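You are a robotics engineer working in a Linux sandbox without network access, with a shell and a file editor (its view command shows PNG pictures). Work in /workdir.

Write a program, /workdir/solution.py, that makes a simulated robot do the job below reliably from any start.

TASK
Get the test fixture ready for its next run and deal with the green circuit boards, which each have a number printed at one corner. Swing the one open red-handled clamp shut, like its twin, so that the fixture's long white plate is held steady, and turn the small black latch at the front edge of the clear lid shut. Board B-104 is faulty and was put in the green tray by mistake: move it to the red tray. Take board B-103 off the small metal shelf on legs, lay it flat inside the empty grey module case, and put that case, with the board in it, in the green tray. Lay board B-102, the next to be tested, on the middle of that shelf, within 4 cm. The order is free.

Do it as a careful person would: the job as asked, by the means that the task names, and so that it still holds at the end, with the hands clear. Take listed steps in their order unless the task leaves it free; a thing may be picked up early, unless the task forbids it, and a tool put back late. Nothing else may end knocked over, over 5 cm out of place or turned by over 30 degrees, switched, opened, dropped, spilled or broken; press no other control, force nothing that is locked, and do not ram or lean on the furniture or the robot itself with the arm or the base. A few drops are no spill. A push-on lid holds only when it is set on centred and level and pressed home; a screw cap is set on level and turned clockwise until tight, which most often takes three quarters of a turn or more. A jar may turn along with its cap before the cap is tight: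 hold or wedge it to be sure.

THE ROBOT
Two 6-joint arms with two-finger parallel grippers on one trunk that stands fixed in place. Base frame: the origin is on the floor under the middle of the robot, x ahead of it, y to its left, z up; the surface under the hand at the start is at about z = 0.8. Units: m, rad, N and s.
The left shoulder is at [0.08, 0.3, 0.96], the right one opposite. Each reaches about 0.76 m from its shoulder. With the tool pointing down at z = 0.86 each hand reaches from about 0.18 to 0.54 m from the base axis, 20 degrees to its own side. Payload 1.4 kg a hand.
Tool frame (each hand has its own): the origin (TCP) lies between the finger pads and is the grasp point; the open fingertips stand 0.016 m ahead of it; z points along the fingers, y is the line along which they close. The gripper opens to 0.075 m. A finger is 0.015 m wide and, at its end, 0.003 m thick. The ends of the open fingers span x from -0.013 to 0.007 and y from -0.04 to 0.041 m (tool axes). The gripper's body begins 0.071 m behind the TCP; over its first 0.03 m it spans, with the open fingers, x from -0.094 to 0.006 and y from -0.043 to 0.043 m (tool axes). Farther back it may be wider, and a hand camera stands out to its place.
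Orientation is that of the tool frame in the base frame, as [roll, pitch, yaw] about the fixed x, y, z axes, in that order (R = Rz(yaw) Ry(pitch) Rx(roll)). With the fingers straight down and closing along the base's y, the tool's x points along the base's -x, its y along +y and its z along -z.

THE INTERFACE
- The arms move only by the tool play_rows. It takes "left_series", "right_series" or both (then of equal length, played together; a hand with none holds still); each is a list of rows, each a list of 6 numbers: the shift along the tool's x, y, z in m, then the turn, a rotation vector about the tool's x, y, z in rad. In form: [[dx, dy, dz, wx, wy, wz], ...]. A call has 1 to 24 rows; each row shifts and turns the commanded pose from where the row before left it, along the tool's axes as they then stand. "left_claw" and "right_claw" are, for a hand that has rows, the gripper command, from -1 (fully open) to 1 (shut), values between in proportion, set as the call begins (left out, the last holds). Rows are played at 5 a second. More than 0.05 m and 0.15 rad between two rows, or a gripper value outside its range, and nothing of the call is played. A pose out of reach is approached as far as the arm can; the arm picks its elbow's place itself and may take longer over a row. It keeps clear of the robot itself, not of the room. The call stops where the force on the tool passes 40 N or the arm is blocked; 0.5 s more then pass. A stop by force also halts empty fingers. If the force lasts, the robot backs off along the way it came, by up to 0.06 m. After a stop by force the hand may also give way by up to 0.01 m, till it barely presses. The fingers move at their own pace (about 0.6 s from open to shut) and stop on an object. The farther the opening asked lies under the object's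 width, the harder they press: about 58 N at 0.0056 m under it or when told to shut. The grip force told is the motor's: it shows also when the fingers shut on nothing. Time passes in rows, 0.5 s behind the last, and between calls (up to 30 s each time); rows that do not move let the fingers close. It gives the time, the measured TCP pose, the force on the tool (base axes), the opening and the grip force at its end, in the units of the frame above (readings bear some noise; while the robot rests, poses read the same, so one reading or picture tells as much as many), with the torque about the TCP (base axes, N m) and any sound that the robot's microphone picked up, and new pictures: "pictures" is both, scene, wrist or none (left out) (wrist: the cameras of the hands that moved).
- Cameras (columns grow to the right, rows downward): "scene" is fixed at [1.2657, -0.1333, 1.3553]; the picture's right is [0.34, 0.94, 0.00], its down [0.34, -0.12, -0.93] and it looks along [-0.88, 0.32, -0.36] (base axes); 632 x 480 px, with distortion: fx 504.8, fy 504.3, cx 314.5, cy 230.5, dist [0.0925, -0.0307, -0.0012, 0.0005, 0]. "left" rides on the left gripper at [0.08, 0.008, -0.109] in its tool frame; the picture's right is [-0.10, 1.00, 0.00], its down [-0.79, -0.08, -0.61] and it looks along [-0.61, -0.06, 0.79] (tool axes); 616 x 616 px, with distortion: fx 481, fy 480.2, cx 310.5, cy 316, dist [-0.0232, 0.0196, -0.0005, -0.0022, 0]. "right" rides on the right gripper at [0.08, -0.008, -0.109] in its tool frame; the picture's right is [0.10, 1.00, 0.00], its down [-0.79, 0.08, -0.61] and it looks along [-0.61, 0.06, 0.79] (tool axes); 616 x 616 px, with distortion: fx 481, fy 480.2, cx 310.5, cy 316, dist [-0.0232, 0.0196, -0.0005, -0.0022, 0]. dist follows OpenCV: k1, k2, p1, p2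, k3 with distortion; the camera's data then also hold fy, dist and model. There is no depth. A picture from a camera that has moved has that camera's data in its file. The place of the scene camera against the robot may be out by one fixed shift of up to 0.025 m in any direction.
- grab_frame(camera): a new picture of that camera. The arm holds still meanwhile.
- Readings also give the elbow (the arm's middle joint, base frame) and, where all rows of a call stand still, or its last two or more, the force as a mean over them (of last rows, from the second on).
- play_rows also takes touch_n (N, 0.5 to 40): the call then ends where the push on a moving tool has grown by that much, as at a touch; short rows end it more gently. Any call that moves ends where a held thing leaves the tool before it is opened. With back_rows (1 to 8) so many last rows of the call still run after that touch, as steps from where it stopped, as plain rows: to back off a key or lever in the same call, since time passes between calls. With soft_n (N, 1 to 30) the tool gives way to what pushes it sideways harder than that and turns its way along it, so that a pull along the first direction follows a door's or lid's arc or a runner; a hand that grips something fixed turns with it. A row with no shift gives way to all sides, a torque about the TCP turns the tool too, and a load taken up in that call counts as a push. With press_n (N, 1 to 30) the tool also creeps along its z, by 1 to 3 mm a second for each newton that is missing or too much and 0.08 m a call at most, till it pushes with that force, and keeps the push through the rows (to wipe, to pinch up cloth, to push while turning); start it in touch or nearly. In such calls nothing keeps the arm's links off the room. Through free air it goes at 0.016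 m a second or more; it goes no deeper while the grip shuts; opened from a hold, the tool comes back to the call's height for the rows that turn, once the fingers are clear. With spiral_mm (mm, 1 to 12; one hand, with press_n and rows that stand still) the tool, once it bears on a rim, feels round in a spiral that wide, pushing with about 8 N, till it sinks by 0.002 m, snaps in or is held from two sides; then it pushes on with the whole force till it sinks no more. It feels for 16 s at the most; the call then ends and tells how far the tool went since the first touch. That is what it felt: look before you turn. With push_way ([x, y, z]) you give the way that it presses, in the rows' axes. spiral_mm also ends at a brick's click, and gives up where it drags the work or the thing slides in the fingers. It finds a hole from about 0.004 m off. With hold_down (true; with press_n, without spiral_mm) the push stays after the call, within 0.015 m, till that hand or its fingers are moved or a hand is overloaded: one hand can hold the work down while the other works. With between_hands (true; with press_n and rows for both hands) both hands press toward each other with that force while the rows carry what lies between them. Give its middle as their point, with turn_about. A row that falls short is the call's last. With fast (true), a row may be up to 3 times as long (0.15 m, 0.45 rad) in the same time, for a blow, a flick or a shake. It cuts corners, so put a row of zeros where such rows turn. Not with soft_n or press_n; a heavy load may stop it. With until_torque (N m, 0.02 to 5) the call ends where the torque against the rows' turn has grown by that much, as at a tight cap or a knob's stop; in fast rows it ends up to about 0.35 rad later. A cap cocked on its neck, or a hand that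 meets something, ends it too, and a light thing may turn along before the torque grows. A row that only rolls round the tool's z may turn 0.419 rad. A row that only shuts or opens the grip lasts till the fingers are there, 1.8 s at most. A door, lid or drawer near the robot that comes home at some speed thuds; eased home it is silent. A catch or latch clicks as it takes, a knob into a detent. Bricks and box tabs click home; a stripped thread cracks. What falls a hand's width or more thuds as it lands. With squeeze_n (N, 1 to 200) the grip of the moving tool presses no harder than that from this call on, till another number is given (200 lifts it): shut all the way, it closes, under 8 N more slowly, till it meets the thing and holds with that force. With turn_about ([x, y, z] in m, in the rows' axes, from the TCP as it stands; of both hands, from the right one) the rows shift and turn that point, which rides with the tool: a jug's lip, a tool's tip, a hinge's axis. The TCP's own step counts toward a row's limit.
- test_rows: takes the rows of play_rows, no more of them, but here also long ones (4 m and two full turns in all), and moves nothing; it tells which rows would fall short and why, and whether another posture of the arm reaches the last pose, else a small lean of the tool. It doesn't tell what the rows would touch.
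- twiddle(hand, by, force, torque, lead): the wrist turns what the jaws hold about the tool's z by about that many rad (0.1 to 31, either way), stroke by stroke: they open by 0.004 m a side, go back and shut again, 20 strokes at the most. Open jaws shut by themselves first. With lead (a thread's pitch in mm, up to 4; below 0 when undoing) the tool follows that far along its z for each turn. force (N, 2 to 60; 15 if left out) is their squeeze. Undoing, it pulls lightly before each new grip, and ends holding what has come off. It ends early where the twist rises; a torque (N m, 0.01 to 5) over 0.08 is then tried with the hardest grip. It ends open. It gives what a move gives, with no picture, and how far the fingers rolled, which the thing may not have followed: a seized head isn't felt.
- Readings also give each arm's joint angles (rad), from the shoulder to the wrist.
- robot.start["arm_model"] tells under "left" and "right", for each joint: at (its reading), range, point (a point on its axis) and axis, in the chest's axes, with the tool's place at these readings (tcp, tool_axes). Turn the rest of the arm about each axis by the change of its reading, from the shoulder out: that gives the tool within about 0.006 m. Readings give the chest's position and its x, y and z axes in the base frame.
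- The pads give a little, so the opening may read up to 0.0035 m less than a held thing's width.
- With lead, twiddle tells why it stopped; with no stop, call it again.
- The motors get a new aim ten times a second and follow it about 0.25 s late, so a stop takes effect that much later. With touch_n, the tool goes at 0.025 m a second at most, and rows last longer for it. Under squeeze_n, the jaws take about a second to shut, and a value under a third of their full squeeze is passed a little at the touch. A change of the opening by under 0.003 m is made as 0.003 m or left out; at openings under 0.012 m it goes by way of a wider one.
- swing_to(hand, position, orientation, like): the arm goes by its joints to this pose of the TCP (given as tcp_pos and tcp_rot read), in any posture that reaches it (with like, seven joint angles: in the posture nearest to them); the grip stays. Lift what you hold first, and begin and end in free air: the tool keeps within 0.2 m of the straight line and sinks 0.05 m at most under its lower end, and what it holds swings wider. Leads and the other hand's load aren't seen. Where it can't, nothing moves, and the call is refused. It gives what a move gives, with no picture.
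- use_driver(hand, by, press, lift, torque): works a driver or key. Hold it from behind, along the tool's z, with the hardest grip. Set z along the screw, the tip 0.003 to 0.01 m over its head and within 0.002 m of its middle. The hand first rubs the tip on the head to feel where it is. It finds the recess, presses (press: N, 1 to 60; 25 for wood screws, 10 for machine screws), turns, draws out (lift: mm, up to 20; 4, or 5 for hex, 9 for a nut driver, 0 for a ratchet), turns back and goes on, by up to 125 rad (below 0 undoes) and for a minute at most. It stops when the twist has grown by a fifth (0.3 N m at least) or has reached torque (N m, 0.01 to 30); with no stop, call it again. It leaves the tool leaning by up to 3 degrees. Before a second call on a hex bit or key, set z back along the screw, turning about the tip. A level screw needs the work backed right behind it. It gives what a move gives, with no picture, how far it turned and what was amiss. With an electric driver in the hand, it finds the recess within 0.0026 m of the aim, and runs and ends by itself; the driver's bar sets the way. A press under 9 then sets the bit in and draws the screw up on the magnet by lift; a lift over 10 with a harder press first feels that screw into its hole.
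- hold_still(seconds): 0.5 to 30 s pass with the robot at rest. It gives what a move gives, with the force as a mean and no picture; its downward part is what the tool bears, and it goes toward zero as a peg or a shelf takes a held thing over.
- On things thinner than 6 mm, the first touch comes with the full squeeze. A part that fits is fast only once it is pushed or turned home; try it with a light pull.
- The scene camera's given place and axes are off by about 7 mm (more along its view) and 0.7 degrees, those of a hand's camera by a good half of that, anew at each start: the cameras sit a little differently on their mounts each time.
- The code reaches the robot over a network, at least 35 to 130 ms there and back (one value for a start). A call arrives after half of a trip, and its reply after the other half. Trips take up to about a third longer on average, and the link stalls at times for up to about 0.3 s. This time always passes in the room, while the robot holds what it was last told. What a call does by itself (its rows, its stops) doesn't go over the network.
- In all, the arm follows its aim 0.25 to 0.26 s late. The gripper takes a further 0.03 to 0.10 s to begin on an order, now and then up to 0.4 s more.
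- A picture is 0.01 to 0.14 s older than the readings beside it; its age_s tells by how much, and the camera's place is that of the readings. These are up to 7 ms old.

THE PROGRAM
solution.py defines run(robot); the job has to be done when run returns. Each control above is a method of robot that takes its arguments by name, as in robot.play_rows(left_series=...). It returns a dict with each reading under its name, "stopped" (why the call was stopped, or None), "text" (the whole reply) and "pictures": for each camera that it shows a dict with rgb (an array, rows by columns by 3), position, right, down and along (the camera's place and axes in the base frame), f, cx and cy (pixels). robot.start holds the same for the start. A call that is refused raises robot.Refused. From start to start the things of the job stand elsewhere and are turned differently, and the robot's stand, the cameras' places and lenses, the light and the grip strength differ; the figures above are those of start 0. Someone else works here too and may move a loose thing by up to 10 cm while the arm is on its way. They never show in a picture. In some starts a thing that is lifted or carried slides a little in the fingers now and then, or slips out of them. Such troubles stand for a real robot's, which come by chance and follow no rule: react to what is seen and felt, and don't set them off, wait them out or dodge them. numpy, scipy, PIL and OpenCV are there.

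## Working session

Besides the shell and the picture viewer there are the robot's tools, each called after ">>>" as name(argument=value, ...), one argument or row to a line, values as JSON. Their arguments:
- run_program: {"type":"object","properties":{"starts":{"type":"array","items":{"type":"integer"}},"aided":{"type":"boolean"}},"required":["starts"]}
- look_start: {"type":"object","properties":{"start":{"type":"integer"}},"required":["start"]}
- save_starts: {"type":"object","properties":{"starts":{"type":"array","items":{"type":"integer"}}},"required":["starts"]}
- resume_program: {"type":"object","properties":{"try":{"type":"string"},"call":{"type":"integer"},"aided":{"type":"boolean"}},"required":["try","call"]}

Start 0 reads:
time: 0.0
left_tcp_pos: [0.3942, 0.3027, 0.8922]
left_tcp_rot: [3.135, -0.009, 3.142]
left_wrist_force: [0.9, 0.7, 0.1]
left_ft_torque: [0.01, 0.0, 0.02]
left_finger_gap: 0.075
left_gripper_force: 0.1
left_joint angles: [-0.005, 0.457, 0.0, 1.613, 1.08, 1.578, -0.003]
left_elbow: [0.197, 0.3011, 1.197]
right_tcp_pos: [0.3977, -0.3001, 0.8844]
right_tcp_rot: [-3.138, 0.004, -3.135]
right_wrist_force: [0.1, 0.5, 0.0]
right_ft_torque: [-0.02, -0.01, 0.02]
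right_finger_gap: 0.075
right_gripper_force: 0.1
right_joint angles: [0.002, 0.468, 0.0, 1.628, 1.044, 1.574, -0.005]
right_elbow: [0.199, -0.3, 1.196]
chest position: [0.0001, -0.0002, 0.96]
chest axes: [[1.0, 0.0, 0.0], [0.0, 1.0, 0.0], [0.0, 0.0, 1.0]]
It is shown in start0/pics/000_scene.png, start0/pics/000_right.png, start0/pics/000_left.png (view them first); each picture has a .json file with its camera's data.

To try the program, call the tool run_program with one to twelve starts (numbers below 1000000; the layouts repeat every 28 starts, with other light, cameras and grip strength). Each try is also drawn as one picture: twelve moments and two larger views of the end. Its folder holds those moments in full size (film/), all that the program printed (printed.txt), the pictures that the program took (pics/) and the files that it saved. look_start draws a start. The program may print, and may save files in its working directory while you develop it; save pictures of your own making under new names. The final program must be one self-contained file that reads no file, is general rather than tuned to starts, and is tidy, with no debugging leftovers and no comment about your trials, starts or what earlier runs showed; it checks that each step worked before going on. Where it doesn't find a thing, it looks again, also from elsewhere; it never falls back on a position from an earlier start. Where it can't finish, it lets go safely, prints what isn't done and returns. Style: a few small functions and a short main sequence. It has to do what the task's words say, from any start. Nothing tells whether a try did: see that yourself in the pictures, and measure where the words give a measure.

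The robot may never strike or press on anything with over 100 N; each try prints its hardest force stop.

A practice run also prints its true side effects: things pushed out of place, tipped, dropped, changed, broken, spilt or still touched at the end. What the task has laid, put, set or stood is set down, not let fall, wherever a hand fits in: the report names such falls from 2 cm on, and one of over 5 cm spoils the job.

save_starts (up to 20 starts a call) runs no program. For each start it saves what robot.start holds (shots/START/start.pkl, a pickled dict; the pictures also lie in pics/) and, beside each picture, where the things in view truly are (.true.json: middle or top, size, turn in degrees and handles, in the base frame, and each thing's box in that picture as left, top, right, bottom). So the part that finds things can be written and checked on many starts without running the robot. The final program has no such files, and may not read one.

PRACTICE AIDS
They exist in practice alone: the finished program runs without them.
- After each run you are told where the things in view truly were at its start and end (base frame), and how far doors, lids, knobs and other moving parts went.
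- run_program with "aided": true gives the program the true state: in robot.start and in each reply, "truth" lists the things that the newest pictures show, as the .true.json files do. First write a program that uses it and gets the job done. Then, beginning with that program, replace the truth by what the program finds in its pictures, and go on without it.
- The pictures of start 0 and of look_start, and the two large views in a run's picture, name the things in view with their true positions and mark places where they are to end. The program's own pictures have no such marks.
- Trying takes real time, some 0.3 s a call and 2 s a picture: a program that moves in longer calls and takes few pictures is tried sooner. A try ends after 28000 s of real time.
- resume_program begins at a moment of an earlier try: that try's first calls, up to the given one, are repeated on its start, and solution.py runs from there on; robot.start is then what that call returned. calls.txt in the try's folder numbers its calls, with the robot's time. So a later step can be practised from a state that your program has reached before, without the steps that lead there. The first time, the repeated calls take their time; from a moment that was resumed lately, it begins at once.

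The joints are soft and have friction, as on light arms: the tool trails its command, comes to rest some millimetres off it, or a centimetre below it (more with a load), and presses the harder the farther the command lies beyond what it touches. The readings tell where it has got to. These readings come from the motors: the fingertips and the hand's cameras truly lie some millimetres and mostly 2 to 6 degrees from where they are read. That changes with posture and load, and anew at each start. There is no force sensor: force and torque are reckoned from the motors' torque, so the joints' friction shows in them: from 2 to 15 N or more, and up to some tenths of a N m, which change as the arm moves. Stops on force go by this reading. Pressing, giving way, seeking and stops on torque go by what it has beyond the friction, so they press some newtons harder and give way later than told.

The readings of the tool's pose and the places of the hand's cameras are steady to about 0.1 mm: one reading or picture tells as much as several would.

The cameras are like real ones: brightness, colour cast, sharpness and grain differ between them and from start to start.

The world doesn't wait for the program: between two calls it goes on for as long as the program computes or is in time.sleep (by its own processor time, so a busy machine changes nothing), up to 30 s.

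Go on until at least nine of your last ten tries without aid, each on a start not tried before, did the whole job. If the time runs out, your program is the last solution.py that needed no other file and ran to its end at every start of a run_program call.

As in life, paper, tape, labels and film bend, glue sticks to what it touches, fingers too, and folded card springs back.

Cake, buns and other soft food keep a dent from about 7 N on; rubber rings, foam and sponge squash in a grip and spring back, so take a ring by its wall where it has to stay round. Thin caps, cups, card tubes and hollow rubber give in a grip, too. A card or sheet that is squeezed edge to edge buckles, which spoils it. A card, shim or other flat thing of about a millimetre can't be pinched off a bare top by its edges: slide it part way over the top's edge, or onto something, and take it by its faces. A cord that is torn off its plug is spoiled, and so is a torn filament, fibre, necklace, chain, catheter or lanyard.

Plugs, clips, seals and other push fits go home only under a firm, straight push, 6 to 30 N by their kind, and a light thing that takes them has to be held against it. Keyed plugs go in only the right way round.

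```bash
cd /workdir; ls -laR . | head -50; cat start0/pics/*.json; nproc; free -g; python3 -c "import sys; print(sys.version)"; pip list 2>/dev/null
```

```text
.:
total 16
drwxr-xr-x  4 agent agent 4096 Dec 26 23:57 .
drwxr-xr-x 22 root  root  4096 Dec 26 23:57 ..
drwxr-xr-x  2 agent agent 4096 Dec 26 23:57 pics
drwxr-xr-x  3 agent agent 4096 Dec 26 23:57 start0

./pics:
total 8
drwxr-xr-x 2 agent agent 4096 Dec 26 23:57 .
drwxr-xr-x 4 agent agent 4096 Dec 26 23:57 ..

./start0:
total 12
drwxr-xr-x 3 agent agent 4096 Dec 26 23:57 .
drwxr-xr-x 4 agent agent 4096 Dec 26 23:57 ..
drwxr-xr-x 2 agent agent 4096 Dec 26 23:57 pics

./start0/pics:
total 1508
drwxr-xr-x 2 agent agent   4096 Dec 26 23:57 .
drwxr-xr-x 3 agent agent   4096 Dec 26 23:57 ..
-rw-r--r-- 1 agent agent    277 Jan  1  1970 000_left.json
-rw-r--r-- 1 agent agent 468335 Jan  1  1970 000_left.png
-rw-r--r-- 1 agent agent    280 Jan  1  1970 000_right.json
-rw-r--r-- 1 agent agent 506512 Jan  1  1970 000_right.png
-rw-r--r-- 1 agent agent    275 Jan  1  1970 000_scene.json
-rw-r--r-- 1 agent agent 543589 Jan  1  1970 000_scene.png
{"position": [0.3151, 0.3098, 1.0023], "right": [0.0982, 0.9952, 0.0044], "down": [0.792, -0.0808, 0.6051], "along": [0.6025, -0.056, -0.7961], "f": 481.0, "cx": 310.5, "cy": 316.0, "fy": 480.2, "dist": [-0.0232, 0.0196, -0.0005, -0.0022, 0], "model": "radial", "age_s": 0.044}{"position": [0.3167, -0.3069, 0.9936], "right": [-0.1027, 0.9947, -0.0039], "down": [0.7846, 0.0833, 0.6143], "along": [0.6114, 0.0599, -0.7891], "f": 481.0, "cx": 310.5, "cy": 316.0, "fy": 480.2, "dist": [-0.0232, 0.0196, -0.0005, -0.0022, 0], "model": "radial", "age_s": 0.043}{"position": [1.2657, -0.1333, 1.3553], "right": [0.3423, 0.9396, 0.0], "down": [0.3405, -0.1241, -0.932], "along": [-0.8757, 0.319,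 -0.3624], "f": 504.8, "cx": 314.5, "cy": 230.5, "fy": 504.3, "dist": [0.0925, -0.0307, -0.0012, 0.0005, 0], "model": "radial", "age_s": 0.032}2
               total        used        free      shared  buff/cache   available
Mem:               3           0           3           0           0           3
Swap:              0           0           0
3.13.15 (main, Aug  5 2026, 12:25:43) [GCC 15.3.0]
```

View /workdir/start0/pics/000_scene.png

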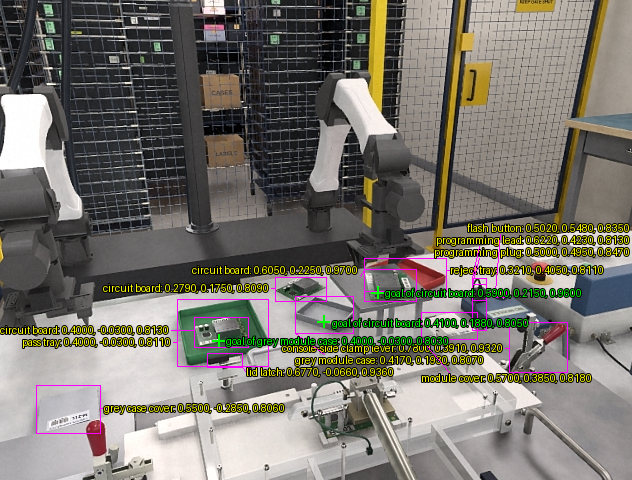

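View /workdir/start0/pics/000_right.png

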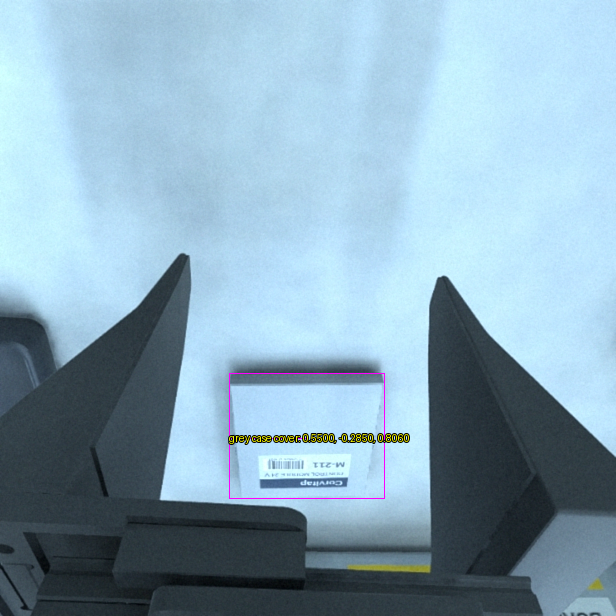

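View /workdir/start0/pics/000_left.png

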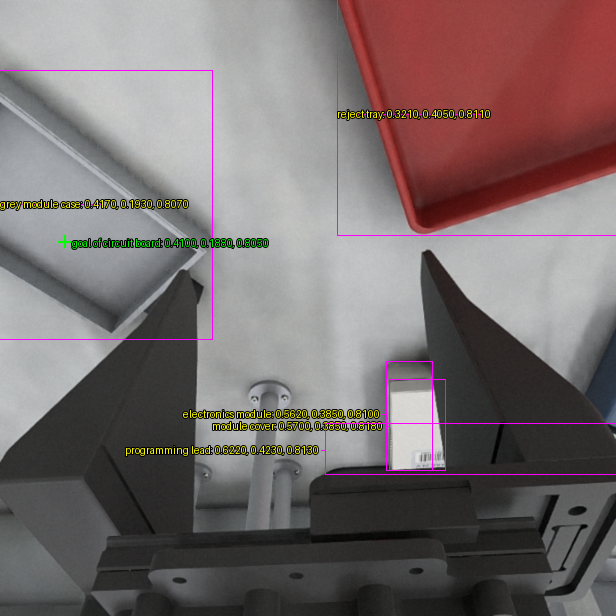

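>>> save_starts(
  starts=[0,1,2,3,4,5,6,7,8,9,10,11,12,13],
)

```text
shots/0: start.pkl, pics/000_scene.true.json, pics/000_right.true.json, pics/000_left.true.json
shots/1: start.pkl, pics/000_scene.true.json, pics/000_right.true.json, pics/000_left.true.json
shots/2: start.pkl, pics/000_scene.true.json, pics/000_right.true.json, pics/000_left.true.json
shots/3: start.pkl, pics/000_scene.true.json, pics/000_right.true.json, pics/000_left.true.json
shots/4: start.pkl, pics/000_scene.true.json, pics/000_right.true.json, pics/000_left.true.json
shots/5: start.pkl, pics/000_scene.true.json, pics/000_right.true.json, pics/000_left.true.json
shots/6: start.pkl, pics/000_scene.true.json, pics/000_right.true.json, pics/000_left.true.json
shots/7: start.pkl, pics/000_scene.true.json, pics/000_right.true.json, pics/000_left.true.json
shots/8: start.pkl, pics/000_scene.true.json, pics/000_right.true.json, pics/000_left.true.json
shots/9: start.pkl, pics/000_scene.true.json, pics/000_right.true.json, pics/000_left.true.json
shots/10: start.pkl, pics/000_scene.true.json, pics/000_right.true.json, pics/000_left.true.json
shots/11: start.pkl, pics/000_scene.true.json, pics/000_right.true.json, pics/000_left.true.json
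shots/12: start.pkl, pics/000_scene.true.json, pics/000_right.true.json, pics/000_left.true.json
shots/13: start.pkl, pics/000_scene.true.json, pics/000_right.true.json, pics/000_left.true.json
```

>>> save_starts(
  starts=[14,15,16,17,18,19,20,21,22,23,24,25,26,27],
)

```text
shots/14: start.pkl, pics/000_scene.true.json, pics/000_right.true.json, pics/000_left.true.json
shots/15: start.pkl, pics/000_scene.true.json, pics/000_right.true.json, pics/000_left.true.json
shots/16: start.pkl, pics/000_scene.true.json, pics/000_right.true.json, pics/000_left.true.json
shots/17: start.pkl, pics/000_scene.true.json, pics/000_right.true.json, pics/000_left.true.json
shots/18: start.pkl, pics/000_scene.true.json, pics/000_right.true.json, pics/000_left.true.json
shots/19: start.pkl, pics/000_scene.true.json, pics/000_right.true.json, pics/000_left.true.json
shots/20: start.pkl, pics/000_scene.true.json, pics/000_right.true.json, pics/000_left.true.json
shots/21: start.pkl, pics/000_scene.true.json, pics/000_right.true.json, pics/000_left.true.json
shots/22: start.pkl, pics/000_scene.true.json, pics/000_right.true.json, pics/000_left.true.json
shots/23: start.pkl, pics/000_scene.true.json, pics/000_right.true.json, pics/000_left.true.json
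shots/24: start.pkl, pics/000_scene.true.json, pics/000_right.true.json, pics/000_left.true.json
shots/25: start.pkl, pics/000_scene.true.json, pics/000_right.true.json, pics/000_left.true.json
shots/26: start.pkl, pics/000_scene.true.json, pics/000_right.true.json, pics/000_left.true.json
shots/27: start.pkl, pics/000_scene.true.json, pics/000_right.true.json, pics/000_left.true.json
```

```bash
cd /workdir; ls -R shots/0; cat shots/0/pics/000_scene.true.json; echo; python3 -c "
import pickle
d=pickle.load(open('shots/0/start.pkl','rb'))
for k,v in d.items():
    if k=='pictures':
        for c,p in v.items(): print(c,{a:(b if a!='rgb' else b.shape) for a,b in p.items()})
    else: print(k,':',v)
"
```

```text
shots/0:
pics
start.pkl

shots/0/pics:
000_left.json
000_left.png
000_left.true.json
000_right.json
000_right.png
000_right.true.json
000_scene.json
000_scene.png
000_scene.true.json
{"time_s": 0.0, "things": [{"name": "console-side clamp lever", "centre": [0.78, 0.391, 0.932], "handles": [[0.78, 0.406, 0.941]], "moves": "turns", "axis": [-1.0, 0.0, 0.0], "pivot": [0.78, 0.346, 0.9], "now": 58.0, "shut_open": [0.0, 58.0], "box": [509, 322, 567, 372]}, {"name": "lid latch", "centre": [0.677, -0.066, 0.936], "handles": [[0.677, -0.073, 0.94]], "moves": "turns", "axis": [0.0, 0.0, 1.0], "pivot": [0.678, -0.065, 0.891], "now": 90.0, "shut_open": [0.0, 90.0], "box": [207, 353, 242, 367]}, {"name": "circuit board", "centre": [0.4, -0.03, 0.813], "size": [0.094, 0.072, 0.018], "yaw": 90.0, "tilt": 0, "foot_top_z": [0.804, 0.822], "box": [194, 317, 248, 347]}, {"name": "circuit board", "centre": [0.605, 0.225, 0.97], "size": [0.094, 0.072, 0.018], "yaw": -19.0, "tilt": 0, "foot_top_z": [0.961, 0.979], "box": [364, 269, 416, 301]}, {"name": "grey module case", "centre":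 [0.417, 0.193, 0.807], "size": [0.082, 0.121, 0.015], "yaw": -50.0, "tilt": 0, "foot_top_z": [0.8, 0.815], "box": [295, 296, 353, 333]}, {"name": "green tray", "top": [0.4, -0.03, 0.803], "size": [0.138, 0.158], "yaw": 90.0}, {"name": "circuit board", "centre": [0.279, 0.175, 0.809], "size": [0.094, 0.072, 0.018], "yaw": 115.0, "tilt": 0, "foot_top_z": [0.8, 0.818], "box": [275, 277, 326, 301]}, {"name": "pick-off shelf", "top": [0.59, 0.226, 0.961], "size": [0.104, 0.126], "yaw": 90.0}, {"name": "reject tray", "centre": [0.321, 0.405, 0.811], "size": [0.15, 0.17, 0.022], "yaw": 18.0, "tilt": 0, "foot_top_z": [0.8, 0.822], "box": [364, 258, 446, 291]}, {"name": "grey case cover", "centre": [0.55, -0.285, 0.806], "size": [0.082, 0.104, 0.012], "yaw": 94.0, "tilt": 0, "foot_top_z": [0.8, 0.812], "box": [36, 385, 100, 433]}, {"name": "electronics module", "centre": [0.562, 0.385, 0.81], "size": [0.082, 0.121, 0.02], "yaw": 93.0, "tilt": 0, "foot_top_z": [0.8, 0.82]}, {"name": "module cover", "centre": [0.57, 0.385, 0.818], "size": [0.082, 0.104, 0.012], "yaw": 93.0, "tilt": 0, "foot_top_z": [0.812, 0.824], "box": [421, 312, 477, 339]}, {"name": "programming plug", "centre": [0.5, 0.495, 0.847], "size": [0.022, 0.014, 0.037], "yaw": 90.0, "tilt": 0, "foot_top_z": [0.829, 0.866], "box": [472, 284, 486, 300]}, {"name": "programming lead", "centre": [0.622, 0.423, 0.813], "corners": [[0.5, 0.495, 0.866], [0.649, 0.296, 0.802], [0.674, 0.339, 0.802], [0.639, 0.531, 0.806]], "top_z": 0.883, "box": [472, 278, 486, 330]}, {"name": "flash button", "centre": [0.502, 0.548, 0.835], "handles": [[0.502, 0.548, 0.839]], "moves": "slides", "axis": [0.0, 0.0, -1.0], "now": -0.0, "shut_open": [0.0, 0.004], "box": [495, 291, 506, 297]}, {"name": "pass tray", "centre": [0.4, -0.03, 0.811], "size":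 [0.15, 0.17, 0.022], "yaw": 90.0, "tilt": 0, "foot_top_z": [0.8, 0.822], "box": [177, 299, 268, 366]}]}
stopped : None
text : time: 0.0
left_tcp_pos: [0.3942, 0.3027, 0.8922]
left_tcp_rot: [3.135, -0.009, 3.142]
left_wrist_force: [0.9, 0.7, 0.1]
left_ft_torque: [0.01, 0.0, 0.02]
left_finger_gap: 0.075
left_gripper_force: 0.1
left_joint angles: [-0.005, 0.457, 0.0, 1.613, 1.08, 1.578, -0.003]
left_elbow: [0.197, 0.3011, 1.197]
right_tcp_pos: [0.3977, -0.3001, 0.8844]
right_tcp_rot: [-3.138, 0.004, -3.135]
right_wrist_force: [0.1, 0.5, 0.0]
right_ft_torque: [-0.02, -0.01, 0.02]
right_finger_gap: 0.075
right_gripper_force: 0.1
right_joint angles: [0.002, 0.468, 0.0, 1.628, 1.044, 1.574, -0.005]
right_elbow: [0.199, -0.3, 1.196]
chest position: [0.0001, -0.0002, 0.96]
chest axes: [[1.0, 0.0, 0.0], [0.0, 1.0, 0.0], [0.0, 0.0, 1.0]]
time : 0.0
left_tcp_pos : [0.3942, 0.3027, 0.8922]
left_tcp_rot : [3.135, -0.009, 3.142]
left_wrist_force : [0.9, 0.7, 0.1]
left_ft_torque : [0.01, 0.0, 0.02]
left_finger_gap : 0.075
left_gripper_force : 0.1
left_joint angles : [-0.005, 0.457, 0.0, 1.613, 1.08, 1.578, -0.003]
left_elbow : [0.197, 0.3011, 1.197]
right_tcp_pos : [0.3977, -0.3001, 0.8844]
right_tcp_rot : [-3.138, 0.004, -3.135]
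right_wrist_force : [0.1, 0.5, 0.0]
right_ft_torque : [-0.02, -0.01, 0.02]
right_finger_gap : 0.075
right_gripper_force : 0.1
right_joint angles : [0.002, 0.468, 0.0, 1.628, 1.044, 1.574, -0.005]
right_elbow : [0.199, -0.3, 1.196]
chest position : [0.0001, -0.0002, 0.96]
chest axes : [[1.0, 0.0, 0.0], [0.0, 1.0, 0.0], [0.0, 0.0, 1.0]]
scene {'position': array([ 1.2657, -0.1333,  1.3553]), 'right': array([0.3423, 0.9396, 0.    ]), 'down': array([ 0.3405, -0.1241, -0.932 ]), 'along': array([-0.8757,  0.319 , -0.3624]), 'f': 504.8, 'cx': 314.5, 'cy': 230.5, 'fy': 504.3, 'dist': array([ 0.0925, -0.0307, -0.0012,  0.0005,  0.    ]), 'model': 'radial', 'age_s': 0.032, 'rgb': (480, 632, 3)}
right {'position': array([ 0.3167, -0.3069,  0.9936]), 'right': array([-0.1027,  0.9947, -0.0039]), 'down': array([0.7846, 0.0833, 0.6143]), 'along': array([ 0.6114,  0.0599, -0.7891]), 'f': 481.0, 'cx': 310.5, 'cy': 316.0, 'fy': 480.2, 'dist': array([-0.0232,  0.0196, -0.0005, -0.0022,  0.    ]), 'model': 'radial', 'age_s': 0.043, 'rgb': (616, 616, 3)}
left {'position': array([0.3151, 0.3098, 1.0023]), 'right': array([0.0982, 0.9952, 0.0044]), 'down': array([ 0.792 , -0.0808,  0.6051]), 'along': array([ 0.6025, -0.056 , -0.7961]), 'f': 481.0, 'cx': 310.5, 'cy': 316.0, 'fy': 480.2, 'dist': array([-0.0232,  0.0196, -0.0005, -0.0022,  0.    ]), 'model': 'radial', 'age_s': 0.044, 'rgb': (616, 616, 3)}
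arm_model : {'left': {'at': [-0.00454, 0.45728, 0.0, 1.61338, 1.07966, 1.57708, -0.00384], 'range': [[-2.58309, 3.01942], [-1.53589, 2.05949], [0.0, 0.0], [0.03491, 3.05433], [-1.53589, 1.53589], [0.03491, 3.10669], [-2.05949, 2.05949]], 'point': [[0.06, 0.3, -0.0409], [0.08, 0.3001, 0.0], [0.08, 0.3001, 0.0], [0.1966, 0.3006, 0.2369], [0.4403, 0.3017, 0.1721], [0.4792, 0.3019, 0.0978], [0.4394, 0.302, 0.0628]], 'axis': [[0.0, 0.0, -1.0], [-0.0046, 1.0, 0.0], [0.0, 0.0, 0.0], [-0.0046, 1.0, 0.0], [-0.0046, 1.0, 0.0], [1.0, 0.0046, -0.0087], [0.0087, -0.0063, 0.9999]], 'slides': [False, False, False, False, False, False, False], 'tcp': [0.3943, 0.3028, -0.0678], 'tool_axes': [[-1.0, -0.0008, 0.0087], [-0.0007, 1.0, 0.0063], [-0.0087, 0.0063, -0.9999]]}, 'right': {'at': [0.00209, 0.46792, 0.0, 1.62787, 1.04301, 1.57394, -0.00454], 'range': [[-2.58309, 3.01942], [-1.53589, 2.05949], [0.0, 0.0], [0.03491, 3.05433], [-1.53589, 1.53589], [0.03491, 3.10669], [-2.05949, 2.05949]], 'point': [[0.06, -0.3, -0.0409], [0.08, -0.2999, 0.0], [0.08, -0.2999, 0.0], [0.1991, -0.2997, 0.2356], [0.4412, -0.2992, 0.1648], [0.4809, -0.2991, 0.0909], [0.4415, -0.2993, 0.0555]], 'axis': [[0.0, 0.0, 1.0], [-0.0021, 1.0, 0.0], [0.0, 0.0, 0.0], [-0.0021, 1.0, 0.0], [-0.0021, 1.0, 0.0], [-1.0, -0.0021, -0.0029], [0.0029, -0.0032, -1.0]], 'slides': [False, False, False, False, False, False, False], 'tcp': [0.3979, -0.3, -0.0757], 'tool_axes': [[-1.0, -0.0066, -0.0029], [-0.0066, 1.0, -0.0032], [0.0029, -0.0032, -1.0]]}}
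```

```bash
cd /workdir; cat > tbl.py <<'E'
import json,glob
for s in range(28):
    T={}
    seen=[]
    for c in ['scene','left','right']:
        for t in json.load(open(f'shots/{s}/pics/000_{c}.true.json'))['things']:
            k=(t['name'],tuple(t.get('centre',t.get('top'))))
            if k in seen: continue
            seen.append(k)
            T.setdefault(t['name'],[]).append(t)
    print('==',s, json.load(open(f'shots/{s}/pics/000_scene.json'))['position'])
    for n,l in T.items():
        if n in('programming lead','flash button','programming plug','module cover','pass tray'): continue
        for t in l:
            print('   ',n,t.get('centre',t.get('top')),t.get('yaw',''),t.get('pivot',''),t.get('axis',''),t.get('now',''),t.get('handles',''))
E
python3 tbl.py
```

```text
== 0 [1.2657, -0.1333, 1.3553]
    console-side clamp lever [0.78, 0.391, 0.932]  [0.78, 0.346, 0.9] [-1.0, 0.0, 0.0] 58.0 [[0.78, 0.406, 0.941]]
    lid latch [0.677, -0.066, 0.936]  [0.678, -0.065, 0.891] [0.0, 0.0, 1.0] 90.0 [[0.677, -0.073, 0.94]]
    circuit board [0.4, -0.03, 0.813] 90.0    
    circuit board [0.605, 0.225, 0.97] -19.0    
    circuit board [0.279, 0.175, 0.809] 115.0    
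    grey module case [0.417, 0.193, 0.807] -50.0    
    green tray [0.4, -0.03, 0.803] 90.0    
    pick-off shelf [0.59, 0.226, 0.961] 90.0    
    reject tray [0.321, 0.405, 0.811] 18.0    
    grey case cover [0.55, -0.285, 0.806] 94.0    
    electronics module [0.562, 0.385, 0.81] 93.0    
== 1 [0.2857, -0.2471, 1.8455]
    console-side clamp lever [0.83, 0.241, 0.932]  [0.83, 0.196, 0.9] [-1.0, 0.0, 0.0] 58.0 [[0.83, 0.256, 0.941]]
    lid latch [0.727, -0.216, 0.936]  [0.728, -0.215, 0.891] [0.0, 0.0, 1.0] 90.0 [[0.727, -0.223, 0.94]]
    circuit board [0.45, -0.18, 0.813] 90.0    
    circuit board [0.627, 0.056, 0.97] 5.0    
    circuit board [0.318, 0.0, 0.809] 12.0    
    red tray [0.381, 0.285, 0.803] -116.0    
    grey module case [0.457, 0.021, 0.807] 99.0    
    green tray [0.45, -0.18, 0.803] 90.0    
    pick-off shelf [0.64, 0.076, 0.961] 90.0    
    reject tray [0.381, 0.285, 0.811] -116.0    
    electronics module [0.612, 0.235, 0.81] 93.0    
    emergency stop button [0.56, 0.485, 0.886]   [0.0, 0.0, -1.0] 0.0 [[0.56, 0.485, 0.888]]
== 2 [1.4812, -0.4938, 1.4105]
    console-side clamp lever [0.78, 0.091, 0.932]  [0.78, 0.046, 0.9] [-1.0, 0.0, 0.0] 58.0 [[0.78, 0.106, 0.941]]
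    lid latch [0.677, -0.366, 0.936]  [0.678, -0.365, 0.891] [0.0, 0.0, 1.0] 90.0 [[0.677, -0.373, 0.94]]
    circuit board [0.4, -0.33, 0.813] 90.0    
    circuit board [0.615, -0.077, 0.97] 2.0    
    circuit board [0.268, -0.143, 0.809] -166.0    
    grey module case [0.42, -0.121, 0.807] 158.0    
    green tray [0.4, -0.33, 0.803] 90.0    
    pick-off shelf [0.59, -0.074, 0.961] 90.0    
    emergency stop button [0.51, 0.335, 0.886]   [0.0, 0.0, -1.0] 0.0 [[0.51, 0.335, 0.888]]
    reset button [0.505, 0.425, 0.867]   [0.0, 0.0, -1.0] -0.0 [[0.505, 0.425, 0.871]]
    start button [0.505, 0.465, 0.867]   [0.0, 0.0, -1.0] -0.0 [[0.505, 0.465, 0.871]]
    electronics module [0.312, 0.5, 0.81] 90.0    
== 3 [2.2844, -0.8328, 1.864]
    console-side clamp lever [0.78, -0.009, 0.932]  [0.78, -0.054, 0.9] [-1.0, 0.0, 0.0] 58.0 [[0.78, 0.006, 0.941]]
    lid latch [0.677, -0.466, 0.936]  [0.678, -0.465, 0.891] [0.0, 0.0, 1.0] 90.0 [[0.677, -0.473, 0.94]]
    circuit board [0.4, -0.43, 0.813] 90.0    
    circuit board [0.621, -0.197, 0.97] 179.0    
    circuit board [0.265, -0.228, 0.809] -57.0    
    grey module case [0.425, -0.211, 0.807] -28.0    
    green tray [0.4, -0.43, 0.803] 90.0    
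    pick-off shelf [0.59, -0.174, 0.961] 90.0    
    reset button [0.505, 0.325, 0.867]   [0.0, 0.0, -1.0] -0.0 [[0.505, 0.325, 0.871]]
    start button [0.505, 0.365, 0.867]   [0.0, 0.0, -1.0] -0.0 [[0.505, 0.365, 0.871]]
    emergency stop button [0.51, 0.235, 0.886]   [0.0, 0.0, -1.0] 0.0 [[0.51, 0.235, 0.888]]
    electronics module [0.312, 0.4, 0.81] 90.0    
    tester mode dial [0.575, 0.3, 0.869]  [0.575, 0.3, 0.86] [0.0, 0.0, -1.0] 0.0 [[0.575, 0.3, 0.875]]
== 4 [1.1868, -0.3118, 1.3774]
    console-side clamp lever [0.78, 0.391, 0.932]  [0.78, 0.346, 0.9] [-1.0, 0.0, 0.0] 58.0 [[0.78, 0.406, 0.941]]
    lid latch [0.677, -0.066, 0.936]  [0.678, -0.065, 0.891] [0.0, 0.0, 1.0] 90.0 [[0.677, -0.073, 0.94]]
    circuit board [0.4, -0.03, 0.813] 90.0    
    circuit board [0.619, 0.189, 0.97] -99.0    
    circuit board [0.242, 0.151, 0.809] 51.0    
    red tray [0.339, 0.386, 0.803] -81.0    
    grey module case [0.404, 0.174, 0.807] -89.0    
    green tray [0.4, -0.03, 0.803] 90.0    
    pick-off shelf [0.59, 0.226, 0.961] 90.0    
    reject tray [0.339, 0.386, 0.811] -81.0    
    grey case cover [0.55, -0.285, 0.806] 94.0    
    electronics module [0.562, 0.385, 0.81] 93.0    
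== 5 [1.2743, -0.7091, 1.5342]
    console-side clamp lever [0.78, 0.291, 0.932]  [0.78, 0.246, 0.9] [-1.0, 0.0, 0.0] 58.0 [[0.78, 0.306, 0.941]]
    lid latch [0.677, -0.166, 0.936]  [0.678, -0.165, 0.891] [0.0, 0.0, 1.0] 90.0 [[0.677, -0.173, 0.94]]
    circuit board [0.4, -0.13, 0.813] 90.0    
    circuit board [0.602, 0.096, 0.97] 43.0    
    circuit board [0.253, 0.055, 0.809] 160.0    
    red tray [0.341, 0.348, 0.803] 26.0    
    grey module case [0.417, 0.06, 0.807] -113.0    
    green tray [0.4, -0.13, 0.803] 90.0    
    pick-off shelf [0.59, 0.126, 0.961] 90.0    
    reject tray [0.341, 0.348, 0.811] 26.0    
    electronics module [0.562, 0.285, 0.81] 93.0    
    grey case cover [0.55, -0.385, 0.806] 94.0    
== 6 [0.7922, -0.0171, 1.8455]
    console-side clamp lever [0.78, 0.291, 0.932]  [0.78, 0.246, 0.9] [-1.0, 0.0, 0.0] 58.0 [[0.78, 0.306, 0.941]]
    lid latch [0.677, -0.166, 0.936]  [0.678, -0.165, 0.891] [0.0, 0.0, 1.0] 90.0 [[0.677, -0.173, 0.94]]
    circuit board [0.4, -0.13, 0.813] 90.0    
    circuit board [0.605, 0.116, 0.97] 156.0    
    circuit board [0.31, 0.034, 0.809] 130.0    
    red tray [0.347, 0.268, 0.803] -170.0    
    grey module case [0.439, 0.092, 0.807] -4.0    
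    green tray [0.4, -0.13, 0.803] 90.0    
    pick-off shelf [0.59, 0.126, 0.961] 90.0    
    reject tray [0.347, 0.268, 0.811] -170.0    
    electronics module [0.562, 0.285, 0.81] 93.0    
    grey case cover [0.55, -0.385, 0.806] 94.0    
== 7 [1.4541, -0.4991, 1.4201]
    console-side clamp lever [0.78, 0.191, 0.932]  [0.78, 0.146, 0.9] [-1.0, 0.0, 0.0] 58.0 [[0.78, 0.206, 0.941]]
    lid latch [0.677, -0.266, 0.936]  [0.678, -0.265, 0.891] [0.0, 0.0, 1.0] 90.0 [[0.677, -0.273, 0.94]]
    circuit board [0.4, -0.23, 0.813] 90.0    
    circuit board [0.61, -0.002, 0.97] -17.0    
    circuit board [0.264, -0.046, 0.809] -78.0    
    grey module case [0.426, -0.023, 0.807] -32.0    
    green tray [0.4, -0.23, 0.803] 90.0    
    pick-off shelf [0.59, 0.026, 0.961] 90.0    
    reject tray [0.319, 0.207, 0.811] -173.0    
    emergency stop button [0.51, 0.435, 0.886]   [0.0, 0.0, -1.0] 0.0 [[0.51, 0.435, 0.888]]
    electronics module [0.562, 0.185, 0.81] 93.0    
    reset button [0.505, 0.525, 0.867]   [0.0, 0.0, -1.0] -0.0 [[0.505, 0.525, 0.871]]
== 8 [1.0649, -0.5637, 1.3044]
    console-side clamp lever [0.83, 0.241, 0.932]  [0.83, 0.196, 0.9] [-1.0, 0.0, 0.0] 58.0 [[0.83, 0.256, 0.941]]
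    lid latch [0.727, -0.216, 0.936]  [0.728, -0.215, 0.891] [0.0, 0.0, 1.0] 90.0 [[0.727, -0.223, 0.94]]
    circuit board [0.45, -0.18, 0.813] 90.0    
    circuit board [0.662, 0.076, 0.97] 108.0    
    circuit board [0.323, -0.003, 0.809] -44.0    
    red tray [0.394, 0.271, 0.803] 50.0    
    grey module case [0.493, -0.007, 0.807] 125.0    
    green tray [0.45, -0.18, 0.803] 90.0    
    pick-off shelf [0.64, 0.076, 0.961] 90.0    
    reject tray [0.394, 0.271, 0.811] 50.0    
    electronics module [0.612, 0.235, 0.81] 93.0    
    emergency stop button [0.56, 0.485, 0.886]   [0.0, 0.0, -1.0] 0.0 [[0.56, 0.485, 0.888]]
== 9 [1.2929, -0.0675, 1.3243]
    console-side clamp lever [0.78, 0.341, 0.932]  [0.78, 0.296, 0.9] [-1.0, 0.0, 0.0] 58.0 [[0.78, 0.356, 0.941]]
    lid latch [0.677, -0.116, 0.936]  [0.678, -0.115, 0.891] [0.0, 0.0, 1.0] 90.0 [[0.677, -0.123, 0.94]]
    circuit board [0.4, -0.08, 0.813] 90.0    
    circuit board [0.583, 0.152, 0.97] -63.0    
    circuit board [0.251, 0.112, 0.809] -93.0    
    red tray [0.323, 0.399, 0.803] 34.0    
    grey module case [0.437, 0.082, 0.807] -108.0    
    green tray [0.4, -0.08, 0.803] 90.0    
    pick-off shelf [0.59, 0.176, 0.961] 90.0    
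    reject tray [0.323, 0.399, 0.811] 34.0    
    grey case cover [0.55, -0.335, 0.806] 94.0    
    electronics module [0.562, 0.335, 0.81] 93.0    
== 10 [1.1215, -0.4537, 1.3668]
    console-side clamp lever [0.83, 0.241, 0.932]  [0.83, 0.196, 0.9] [-1.0, 0.0, 0.0] 58.0 [[0.83, 0.256, 0.941]]
    lid latch [0.727, -0.216, 0.936]  [0.728, -0.215, 0.891] [0.0, 0.0, 1.0] 90.0 [[0.727, -0.223, 0.94]]
    circuit board [0.45, -0.18, 0.813] 90.0    
    circuit board [0.663, 0.049, 0.97] 69.0    
    circuit board [0.295, 0.032, 0.809] 26.0    
    red tray [0.418, 0.276, 0.803] -4.0    
    grey module case [0.481, 0.046, 0.807] 163.0    
    green tray [0.45, -0.18, 0.803] 90.0    
    pick-off shelf [0.64, 0.076, 0.961] 90.0    
    reject tray [0.418, 0.276, 0.811] -4.0    
    electronics module [0.612, 0.235, 0.81] 93.0    
    emergency stop button [0.56, 0.485, 0.886]   [0.0, 0.0, -1.0] 0.0 [[0.56, 0.485, 0.888]]
== 11 [0.9836, -0.5907, 1.312]
    console-side clamp lever [0.78, 0.191, 0.932]  [0.78, 0.146, 0.9] [-1.0, 0.0, 0.0] 58.0 [[0.78, 0.206, 0.941]]
    lid latch [0.677, -0.266, 0.936]  [0.678, -0.265, 0.891] [0.0, 0.0, 1.0] 90.0 [[0.677, -0.273, 0.94]]
    circuit board [0.4, -0.23, 0.813] 90.0    
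    circuit board [0.612, 0.02, 0.97] -132.0    
    circuit board [0.241, -0.05, 0.809] 130.0    
    red tray [0.273, 0.122, 0.803] 100.0    
    grey module case [0.403, -0.064, 0.807] -66.0    
    green tray [0.4, -0.23, 0.803] 90.0    
    pick-off shelf [0.59, 0.026, 0.961] 90.0    
    emergency stop button [0.51, 0.435, 0.886]   [0.0, 0.0, -1.0] 0.0 [[0.51, 0.435, 0.888]]
    electronics module [0.562, 0.185, 0.81] 93.0    
    reject tray [0.273, 0.122, 0.811] 100.0    
== 12 [1.4852, 0.3251, 1.5186]
    console-side clamp lever [0.78, 0.191, 0.932]  [0.78, 0.146, 0.9] [-1.0, 0.0, 0.0] 58.0 [[0.78, 0.206, 0.941]]
    lid latch [0.677, -0.266, 0.936]  [0.678, -0.265, 0.891] [0.0, 0.0, 1.0] 90.0 [[0.677, -0.273, 0.94]]
    circuit board [0.4, -0.23, 0.813] 90.0    
    circuit board [0.576, 0.042, 0.97] -98.0    
    circuit board [0.259, -0.044, 0.809] -128.0    
    red tray [0.349, 0.22, 0.803] -164.0    
    grey module case [0.406, 0.038, 0.807] 104.0    
    green tray [0.4, -0.23, 0.803] 90.0    
    pick-off shelf [0.59, 0.026, 0.961] 90.0    
    reject tray [0.349, 0.22, 0.811] -164.0    
    emergency stop button [0.51, 0.435, 0.886]   [0.0, 0.0, -1.0] 0.0 [[0.51, 0.435, 0.888]]
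    electronics module [0.562, 0.185, 0.81] 93.0    
== 13 [1.1804, -0.3153, 1.337]
    console-side clamp lever [0.78, 0.091, 0.932]  [0.78, 0.046, 0.9] [-1.0, 0.0, 0.0] 58.0 [[0.78, 0.106, 0.941]]
    lid latch [0.677, -0.366, 0.936]  [0.678, -0.365, 0.891] [0.0, 0.0, 1.0] 90.0 [[0.677, -0.373, 0.94]]
    circuit board [0.4, -0.33, 0.813] 90.0    
    circuit board [0.608, -0.112, 0.97] 154.0    
    circuit board [0.251, -0.134, 0.809] -16.0    
    grey module case [0.447, -0.111, 0.807] 67.0    
    green tray [0.4, -0.33, 0.803] 90.0    
    pick-off shelf [0.59, -0.074, 0.961] 90.0    
    emergency stop button [0.51, 0.335, 0.886]   [0.0, 0.0, -1.0] 0.0 [[0.51, 0.335, 0.888]]
    reset button [0.505, 0.425, 0.867]   [0.0, 0.0, -1.0] -0.0 [[0.505, 0.425, 0.871]]
    start button [0.505, 0.465, 0.867]   [0.0, 0.0, -1.0] -0.0 [[0.505, 0.465, 0.871]]
    electronics module [0.312, 0.5, 0.81] 90.0    
== 14 [1.1262, -0.4195, 1.3348]
    console-side clamp lever [0.78, 0.291, 0.932]  [0.78, 0.246, 0.9] [-1.0, 0.0, 0.0] 58.0 [[0.78, 0.306, 0.941]]
    lid latch [0.677, -0.166, 0.936]  [0.678, -0.165, 0.891] [0.0, 0.0, 1.0] 90.0 [[0.677, -0.173, 0.94]]
    circuit board [0.4, -0.13, 0.813] 90.0    
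    circuit board [0.618, 0.103, 0.97] 94.0    
    circuit board [0.239, 0.064, 0.809] 115.0    
    red tray [0.364, 0.286, 0.803] 64.0    
    grey module case [0.442, 0.111, 0.807] 109.0    
    green tray [0.4, -0.13, 0.803] 90.0    
    pick-off shelf [0.59, 0.126, 0.961] 90.0    
    reject tray [0.364, 0.286, 0.811] 64.0    
    electronics module [0.562, 0.285, 0.81] 93.0    
    grey case cover [0.55, -0.385, 0.806] 94.0    
== 15 [0.3078, 0.9214, 1.3279]
    console-side clamp lever [0.78, 0.391, 0.932]  [0.78, 0.346, 0.9] [-1.0, 0.0, 0.0] 58.0 [[0.78, 0.406, 0.941]]
    lid latch [0.677, -0.066, 0.936]  [0.678, -0.065, 0.891] [0.0, 0.0, 1.0] 90.0 [[0.677, -0.073, 0.94]]
    circuit board [0.4, -0.03, 0.813] 90.0    
    circuit board [0.614, 0.225, 0.97] -91.0    
    circuit board [0.269, 0.164, 0.809] 117.0    
    red tray [0.363, 0.339, 0.803] 104.0    
    grey module case [0.413, 0.137, 0.807] -51.0    
    green tray [0.4, -0.03, 0.803] 90.0    
    pick-off shelf [0.59, 0.226, 0.961] 90.0    
    reject tray [0.363, 0.339, 0.811] 104.0    
    grey case cover [0.55, -0.285, 0.806] 94.0    
    electronics module [0.562, 0.385, 0.81] 93.0    
== 16 [1.2951, -0.0665, 1.371]
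    console-side clamp lever [0.78, 0.391, 0.932]  [0.78, 0.346, 0.9] [-1.0, 0.0, 0.0] 58.0 [[0.78, 0.406, 0.941]]
    lid latch [0.677, -0.066, 0.936]  [0.678, -0.065, 0.891] [0.0, 0.0, 1.0] 90.0 [[0.677, -0.073, 0.94]]
    circuit board [0.4, -0.03, 0.813] 90.0    
    circuit board [0.601, 0.215, 0.97] 138.0    
    circuit board [0.296, 0.156, 0.809] 97.0    
    red tray [0.379, 0.406, 0.803] 161.0    
    grey module case [0.441, 0.171, 0.807] -63.0    
    green tray [0.4, -0.03, 0.803] 90.0    
    pick-off shelf [0.59, 0.226, 0.961] 90.0    
    reject tray [0.379, 0.406, 0.811] 161.0    
    grey case cover [0.55, -0.285, 0.806] 94.0    
    electronics module [0.562, 0.385, 0.81] 93.0    
== 17 [1.1585, -0.3705, 1.2741]
    console-side clamp lever [0.78, 0.191, 0.932]  [0.78, 0.146, 0.9] [-1.0, 0.0, 0.0] 58.0 [[0.78, 0.206, 0.941]]
    lid latch [0.677, -0.266, 0.936]  [0.678, -0.265, 0.891] [0.0, 0.0, 1.0] 90.0 [[0.677, -0.273, 0.94]]
    circuit board [0.4, -0.23, 0.813] 90.0    
    circuit board [0.608, 0.003, 0.97] 81.0    
    circuit board [0.253, -0.064, 0.809] -166.0    
    grey module case [0.424, -0.053, 0.807] -89.0    
    green tray [0.4, -0.23, 0.803] 90.0    
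    pick-off shelf [0.59, 0.026, 0.961] 90.0    
    emergency stop button [0.51, 0.435, 0.886]   [0.0, 0.0, -1.0] 0.0 [[0.51, 0.435, 0.888]]
    electronics module [0.562, 0.185, 0.81] 93.0    
    reject tray [0.284, 0.107, 0.811] -17.0    
    reset button [0.505, 0.525, 0.867]   [0.0, 0.0, -1.0] -0.0 [[0.505, 0.525, 0.871]]
== 18 [0.33, 0.0081, 1.9119]
    console-side clamp lever [0.83, 0.241, 0.932]  [0.83, 0.196, 0.9] [-1.0, 0.0, 0.0] 58.0 [[0.83, 0.256, 0.941]]
    lid latch [0.727, -0.216, 0.936]  [0.728, -0.215, 0.891] [0.0, 0.0, 1.0] 90.0 [[0.727, -0.223, 0.94]]
    circuit board [0.45, -0.18, 0.813] 90.0    
    circuit board [0.634, 0.064, 0.97] 51.0    
    circuit board [0.316, 0.025, 0.809] 70.0    
    red tray [0.37, 0.294, 0.803] 139.0    
    grey module case [0.471, 0.033, 0.807] -140.0    
    green tray [0.45, -0.18, 0.803] 90.0    
    pick-off shelf [0.64, 0.076, 0.961] 90.0    
    reject tray [0.37, 0.294, 0.811] 139.0    
    electronics module [0.612, 0.235, 0.81] 93.0    
    emergency stop button [0.56, 0.485, 0.886]   [0.0, 0.0, -1.0] 0.0 [[0.56, 0.485, 0.888]]
    grey case cover [0.6, -0.435, 0.806] 94.0    
== 19 [1.2768, -0.2293, 1.2827]
    console-side clamp lever [0.83, 0.241, 0.932]  [0.83, 0.196, 0.9] [-1.0, 0.0, 0.0] 58.0 [[0.83, 0.256, 0.941]]
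    lid latch [0.727, -0.216, 0.936]  [0.728, -0.215, 0.891] [0.0, 0.0, 1.0] 90.0 [[0.727, -0.223, 0.94]]
    circuit board [0.45, -0.18, 0.813] 90.0    
    circuit board [0.656, 0.091, 0.97] 167.0    
    circuit board [0.3, 0.057, 0.809] 93.0    
    red tray [0.398, 0.229, 0.803] 153.0    
    grey module case [0.479, 0.028, 0.807] -128.0    
    green tray [0.45, -0.18, 0.803] 90.0    
    pick-off shelf [0.64, 0.076, 0.961] 90.0    
    reject tray [0.398, 0.229, 0.811] 153.0    
    electronics module [0.612, 0.235, 0.81] 93.0    
    emergency stop button [0.56, 0.485, 0.886]   [0.0, 0.0, -1.0] 0.0 [[0.56, 0.485, 0.888]]
== 20 [1.3673, -0.4709, 2.2668]
    console-side clamp lever [0.78, 0.091, 0.932]  [0.78, 0.046, 0.9] [-1.0, 0.0, 0.0] 58.0 [[0.78, 0.106, 0.941]]
    lid latch [0.677, -0.366, 0.936]  [0.678, -0.365, 0.891] [0.0, 0.0, 1.0] 90.0 [[0.677, -0.373, 0.94]]
    circuit board [0.4, -0.33, 0.813] 90.0    
    circuit board [0.566, -0.064, 0.97] 128.0    
    circuit board [0.277, -0.139, 0.809] -101.0    
    red tray [0.34, 0.106, 0.803] -112.0    
    grey module case [0.425, -0.153, 0.807] -62.0    
    green tray [0.4, -0.33, 0.803] 90.0    
    pick-off shelf [0.59, -0.074, 0.961] 90.0    
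    emergency stop button [0.51, 0.335, 0.886]   [0.0, 0.0, -1.0] 0.0 [[0.51, 0.335, 0.888]]
    reset button [0.505, 0.425, 0.867]   [0.0, 0.0, -1.0] -0.0 [[0.505, 0.425, 0.871]]
    start button [0.505, 0.465, 0.867]   [0.0, 0.0, -1.0] -0.0 [[0.505, 0.465, 0.871]]
    tester mode dial [0.575, 0.4, 0.869]  [0.575, 0.4, 0.86] [0.0, 0.0, -1.0] 0.0 [[0.575, 0.4, 0.875]]
== 21 [1.1687, -0.3318, 1.3808]
    console-side clamp lever [0.78, 0.391, 0.932]  [0.78, 0.346, 0.9] [-1.0, 0.0, 0.0] 58.0 [[0.78, 0.406, 0.941]]
    lid latch [0.677, -0.066, 0.936]  [0.678, -0.065, 0.891] [0.0, 0.0, 1.0] 90.0 [[0.677, -0.073, 0.94]]
    circuit board [0.4, -0.03, 0.813] 90.0    
    circuit board [0.581, 0.204, 0.97] -34.0    
    circuit board [0.248, 0.171, 0.809] 52.0    
    red tray [0.339, 0.382, 0.803] -164.0    
    grey module case [0.427, 0.14, 0.807] -48.0    
    green tray [0.4, -0.03, 0.803] 90.0    
    pick-off shelf [0.59, 0.226, 0.961] 90.0    
    reject tray [0.339, 0.382, 0.811] -164.0    
    grey case cover [0.55, -0.285, 0.806] 94.0    
    electronics module [0.562, 0.385, 0.81] 93.0    
== 22 [1.0176, -0.528, 1.3898]
    console-side clamp lever [0.78, 0.391, 0.932]  [0.78, 0.346, 0.9] [-1.0, 0.0, 0.0] 58.0 [[0.78, 0.406, 0.941]]
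    lid latch [0.677, -0.066, 0.936]  [0.678, -0.065, 0.891] [0.0, 0.0, 1.0] 90.0 [[0.677, -0.073, 0.94]]
    circuit board [0.4, -0.03, 0.813] 90.0    
    circuit board [0.571, 0.223, 0.97] -171.0    
    circuit board [0.29, 0.15, 0.809] -3.0    
    grey module case [0.438, 0.167, 0.807] -46.0    
    green tray [0.4, -0.03, 0.803] 90.0    
    pick-off shelf [0.59, 0.226, 0.961] 90.0    
    reject tray [0.314, 0.413, 0.811] 48.0    
    grey case cover [0.55, -0.285, 0.806] 94.0    
    electronics module [0.562, 0.385, 0.81] 93.0    
== 23 [1.2293, -0.1888, 1.292]
    console-side clamp lever [0.78, 0.091, 0.932]  [0.78, 0.046, 0.9] [-1.0, 0.0, 0.0] 58.0 [[0.78, 0.106, 0.941]]
    lid latch [0.677, -0.366, 0.936]  [0.678, -0.365, 0.891] [0.0, 0.0, 1.0] 90.0 [[0.677, -0.373, 0.94]]
    circuit board [0.4, -0.33, 0.813] 90.0    
    circuit board [0.584, -0.092, 0.97] 38.0    
    circuit board [0.267, -0.164, 0.809] -72.0    
    grey module case [0.408, -0.144, 0.807] -98.0    
    green tray [0.4, -0.33, 0.803] 90.0    
    pick-off shelf [0.59, -0.074, 0.961] 90.0    
    emergency stop button [0.51, 0.335, 0.886]   [0.0, 0.0, -1.0] 0.0 [[0.51, 0.335, 0.888]]
    reset button [0.505, 0.425, 0.867]   [0.0, 0.0, -1.0] -0.0 [[0.505, 0.425, 0.871]]
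    electronics module [0.312, 0.5, 0.81] 90.0    
    reject tray [0.311, 0.043, 0.811] 162.0    
== 24 [1.0808, -0.4575, 1.3386]
    console-side clamp lever [0.78, 0.191, 0.932]  [0.78, 0.146, 0.9] [-1.0, 0.0, 0.0] 58.0 [[0.78, 0.206, 0.941]]
    lid latch [0.677, -0.266, 0.936]  [0.678, -0.265, 0.891] [0.0, 0.0, 1.0] 90.0 [[0.677, -0.273, 0.94]]
    circuit board [0.4, -0.23, 0.813] 90.0    
    circuit board [0.61, 0.04, 0.97] -180.0    
    circuit board [0.286, -0.059, 0.809] 145.0    
    grey module case [0.442, -0.061, 0.807] -161.0    
    green tray [0.4, -0.23, 0.803] 90.0    
    pick-off shelf [0.59, 0.026, 0.961] 90.0    
    emergency stop button [0.51, 0.435, 0.886]   [0.0, 0.0, -1.0] 0.0 [[0.51, 0.435, 0.888]]
    reject tray [0.364, 0.123, 0.811] -79.0    
    electronics module [0.562, 0.185, 0.81] 93.0    
    reset button [0.505, 0.525, 0.867]   [0.0, 0.0, -1.0] -0.0 [[0.505, 0.525, 0.871]]
== 25 [0.6816, 0.123, 1.8394]
    console-side clamp lever [0.78, 0.191, 0.932]  [0.78, 0.146, 0.9] [-1.0, 0.0, 0.0] 58.0 [[0.78, 0.206, 0.941]]
    lid latch [0.677, -0.266, 0.936]  [0.678, -0.265, 0.891] [0.0, 0.0, 1.0] 90.0 [[0.677, -0.273, 0.94]]
    circuit board [0.4, -0.23, 0.813] 90.0    
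    circuit board [0.61, 0.033, 0.97] -79.0    
    circuit board [0.255, -0.041, 0.809] 131.0    
    red tray [0.342, 0.192, 0.803] -84.0    
    grey module case [0.399, -0.035, 0.807] 4.0    
    green tray [0.4, -0.23, 0.803] 90.0    
    pick-off shelf [0.59, 0.026, 0.961] 90.0    
    reject tray [0.342, 0.192, 0.811] -84.0    
    emergency stop button [0.51, 0.435, 0.886]   [0.0, 0.0, -1.0] 0.0 [[0.51, 0.435, 0.888]]
    electronics module [0.562, 0.185, 0.81] 93.0    
== 26 [0.4884, -0.0833, 1.9116]
    console-side clamp lever [0.83, 0.241, 0.932]  [0.83, 0.196, 0.9] [-1.0, 0.0, 0.0] 58.0 [[0.83, 0.256, 0.941]]
    lid latch [0.727, -0.216, 0.936]  [0.728, -0.215, 0.891] [0.0, 0.0, 1.0] 90.0 [[0.727, -0.223, 0.94]]
    circuit board [0.45, -0.18, 0.813] 90.0    
    circuit board [0.607, 0.035, 0.97] 92.0    
    circuit board [0.318, -0.034, 0.809] 153.0    
    red tray [0.369, 0.224, 0.803] 168.0    
    grey module case [0.469, 0.026, 0.807] -153.0    
    green tray [0.45, -0.18, 0.803] 90.0    
    pick-off shelf [0.64, 0.076, 0.961] 90.0    
    reject tray [0.369, 0.224, 0.811] 168.0    
    electronics module [0.612, 0.235, 0.81] 93.0    
    emergency stop button [0.56, 0.485, 0.886]   [0.0, 0.0, -1.0] 0.0 [[0.56, 0.485, 0.888]]
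    grey case cover [0.6, -0.435, 0.806] 94.0    
== 27 [0.7461, 0.3781, 2.228]
    console-side clamp lever [0.78, 0.391, 0.932]  [0.78, 0.346, 0.9] [-1.0, 0.0, 0.0] 58.0 [[0.78, 0.406, 0.941]]
    lid latch [0.677, -0.066, 0.936]  [0.678, -0.065, 0.891] [0.0, 0.0, 1.0] 90.0 [[0.677, -0.073, 0.94]]
    circuit board [0.4, -0.03, 0.813] 90.0    
    circuit board [0.601, 0.237, 0.97] -67.0    
    circuit board [0.28, 0.198, 0.809] 98.0    
    red tray [0.351, 0.382, 0.803] 159.0    
    grey module case [0.418, 0.154, 0.807] -28.0    
    green tray [0.4, -0.03, 0.803] 90.0    
    pick-off shelf [0.59, 0.226, 0.961] 90.0    
    reject tray [0.351, 0.382, 0.811] 159.0    
    grey case cover [0.55, -0.285, 0.806] 94.0    
    electronics module [0.562, 0.385, 0.81] 93.0    
```

```bash
cd /workdir; mkdir -p v; python3 -c "
import cv2,numpy as np
for k in range(0,28,4):
    ims=[cv2.imread(f'shots/{s}/pics/000_scene.png') for s in range(k,k+4)]
    ims=[cv2.resize(i,(948,720),interpolation=cv2.INTER_CUBIC) for i in ims]
    cv2.imwrite(f'v/m{k}.png',np.vstack([np.hstack(ims[:2]),np.hstack(ims[2:])]))
im=cv2.imread('shots/0/pics/000_scene.png')
cv2.imwrite('v/a.png',cv2.resize(im[230:],None,fx=3,fy=3,interpolation=cv2.INTER_CUBIC))
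"
```

```text
(no output)
```

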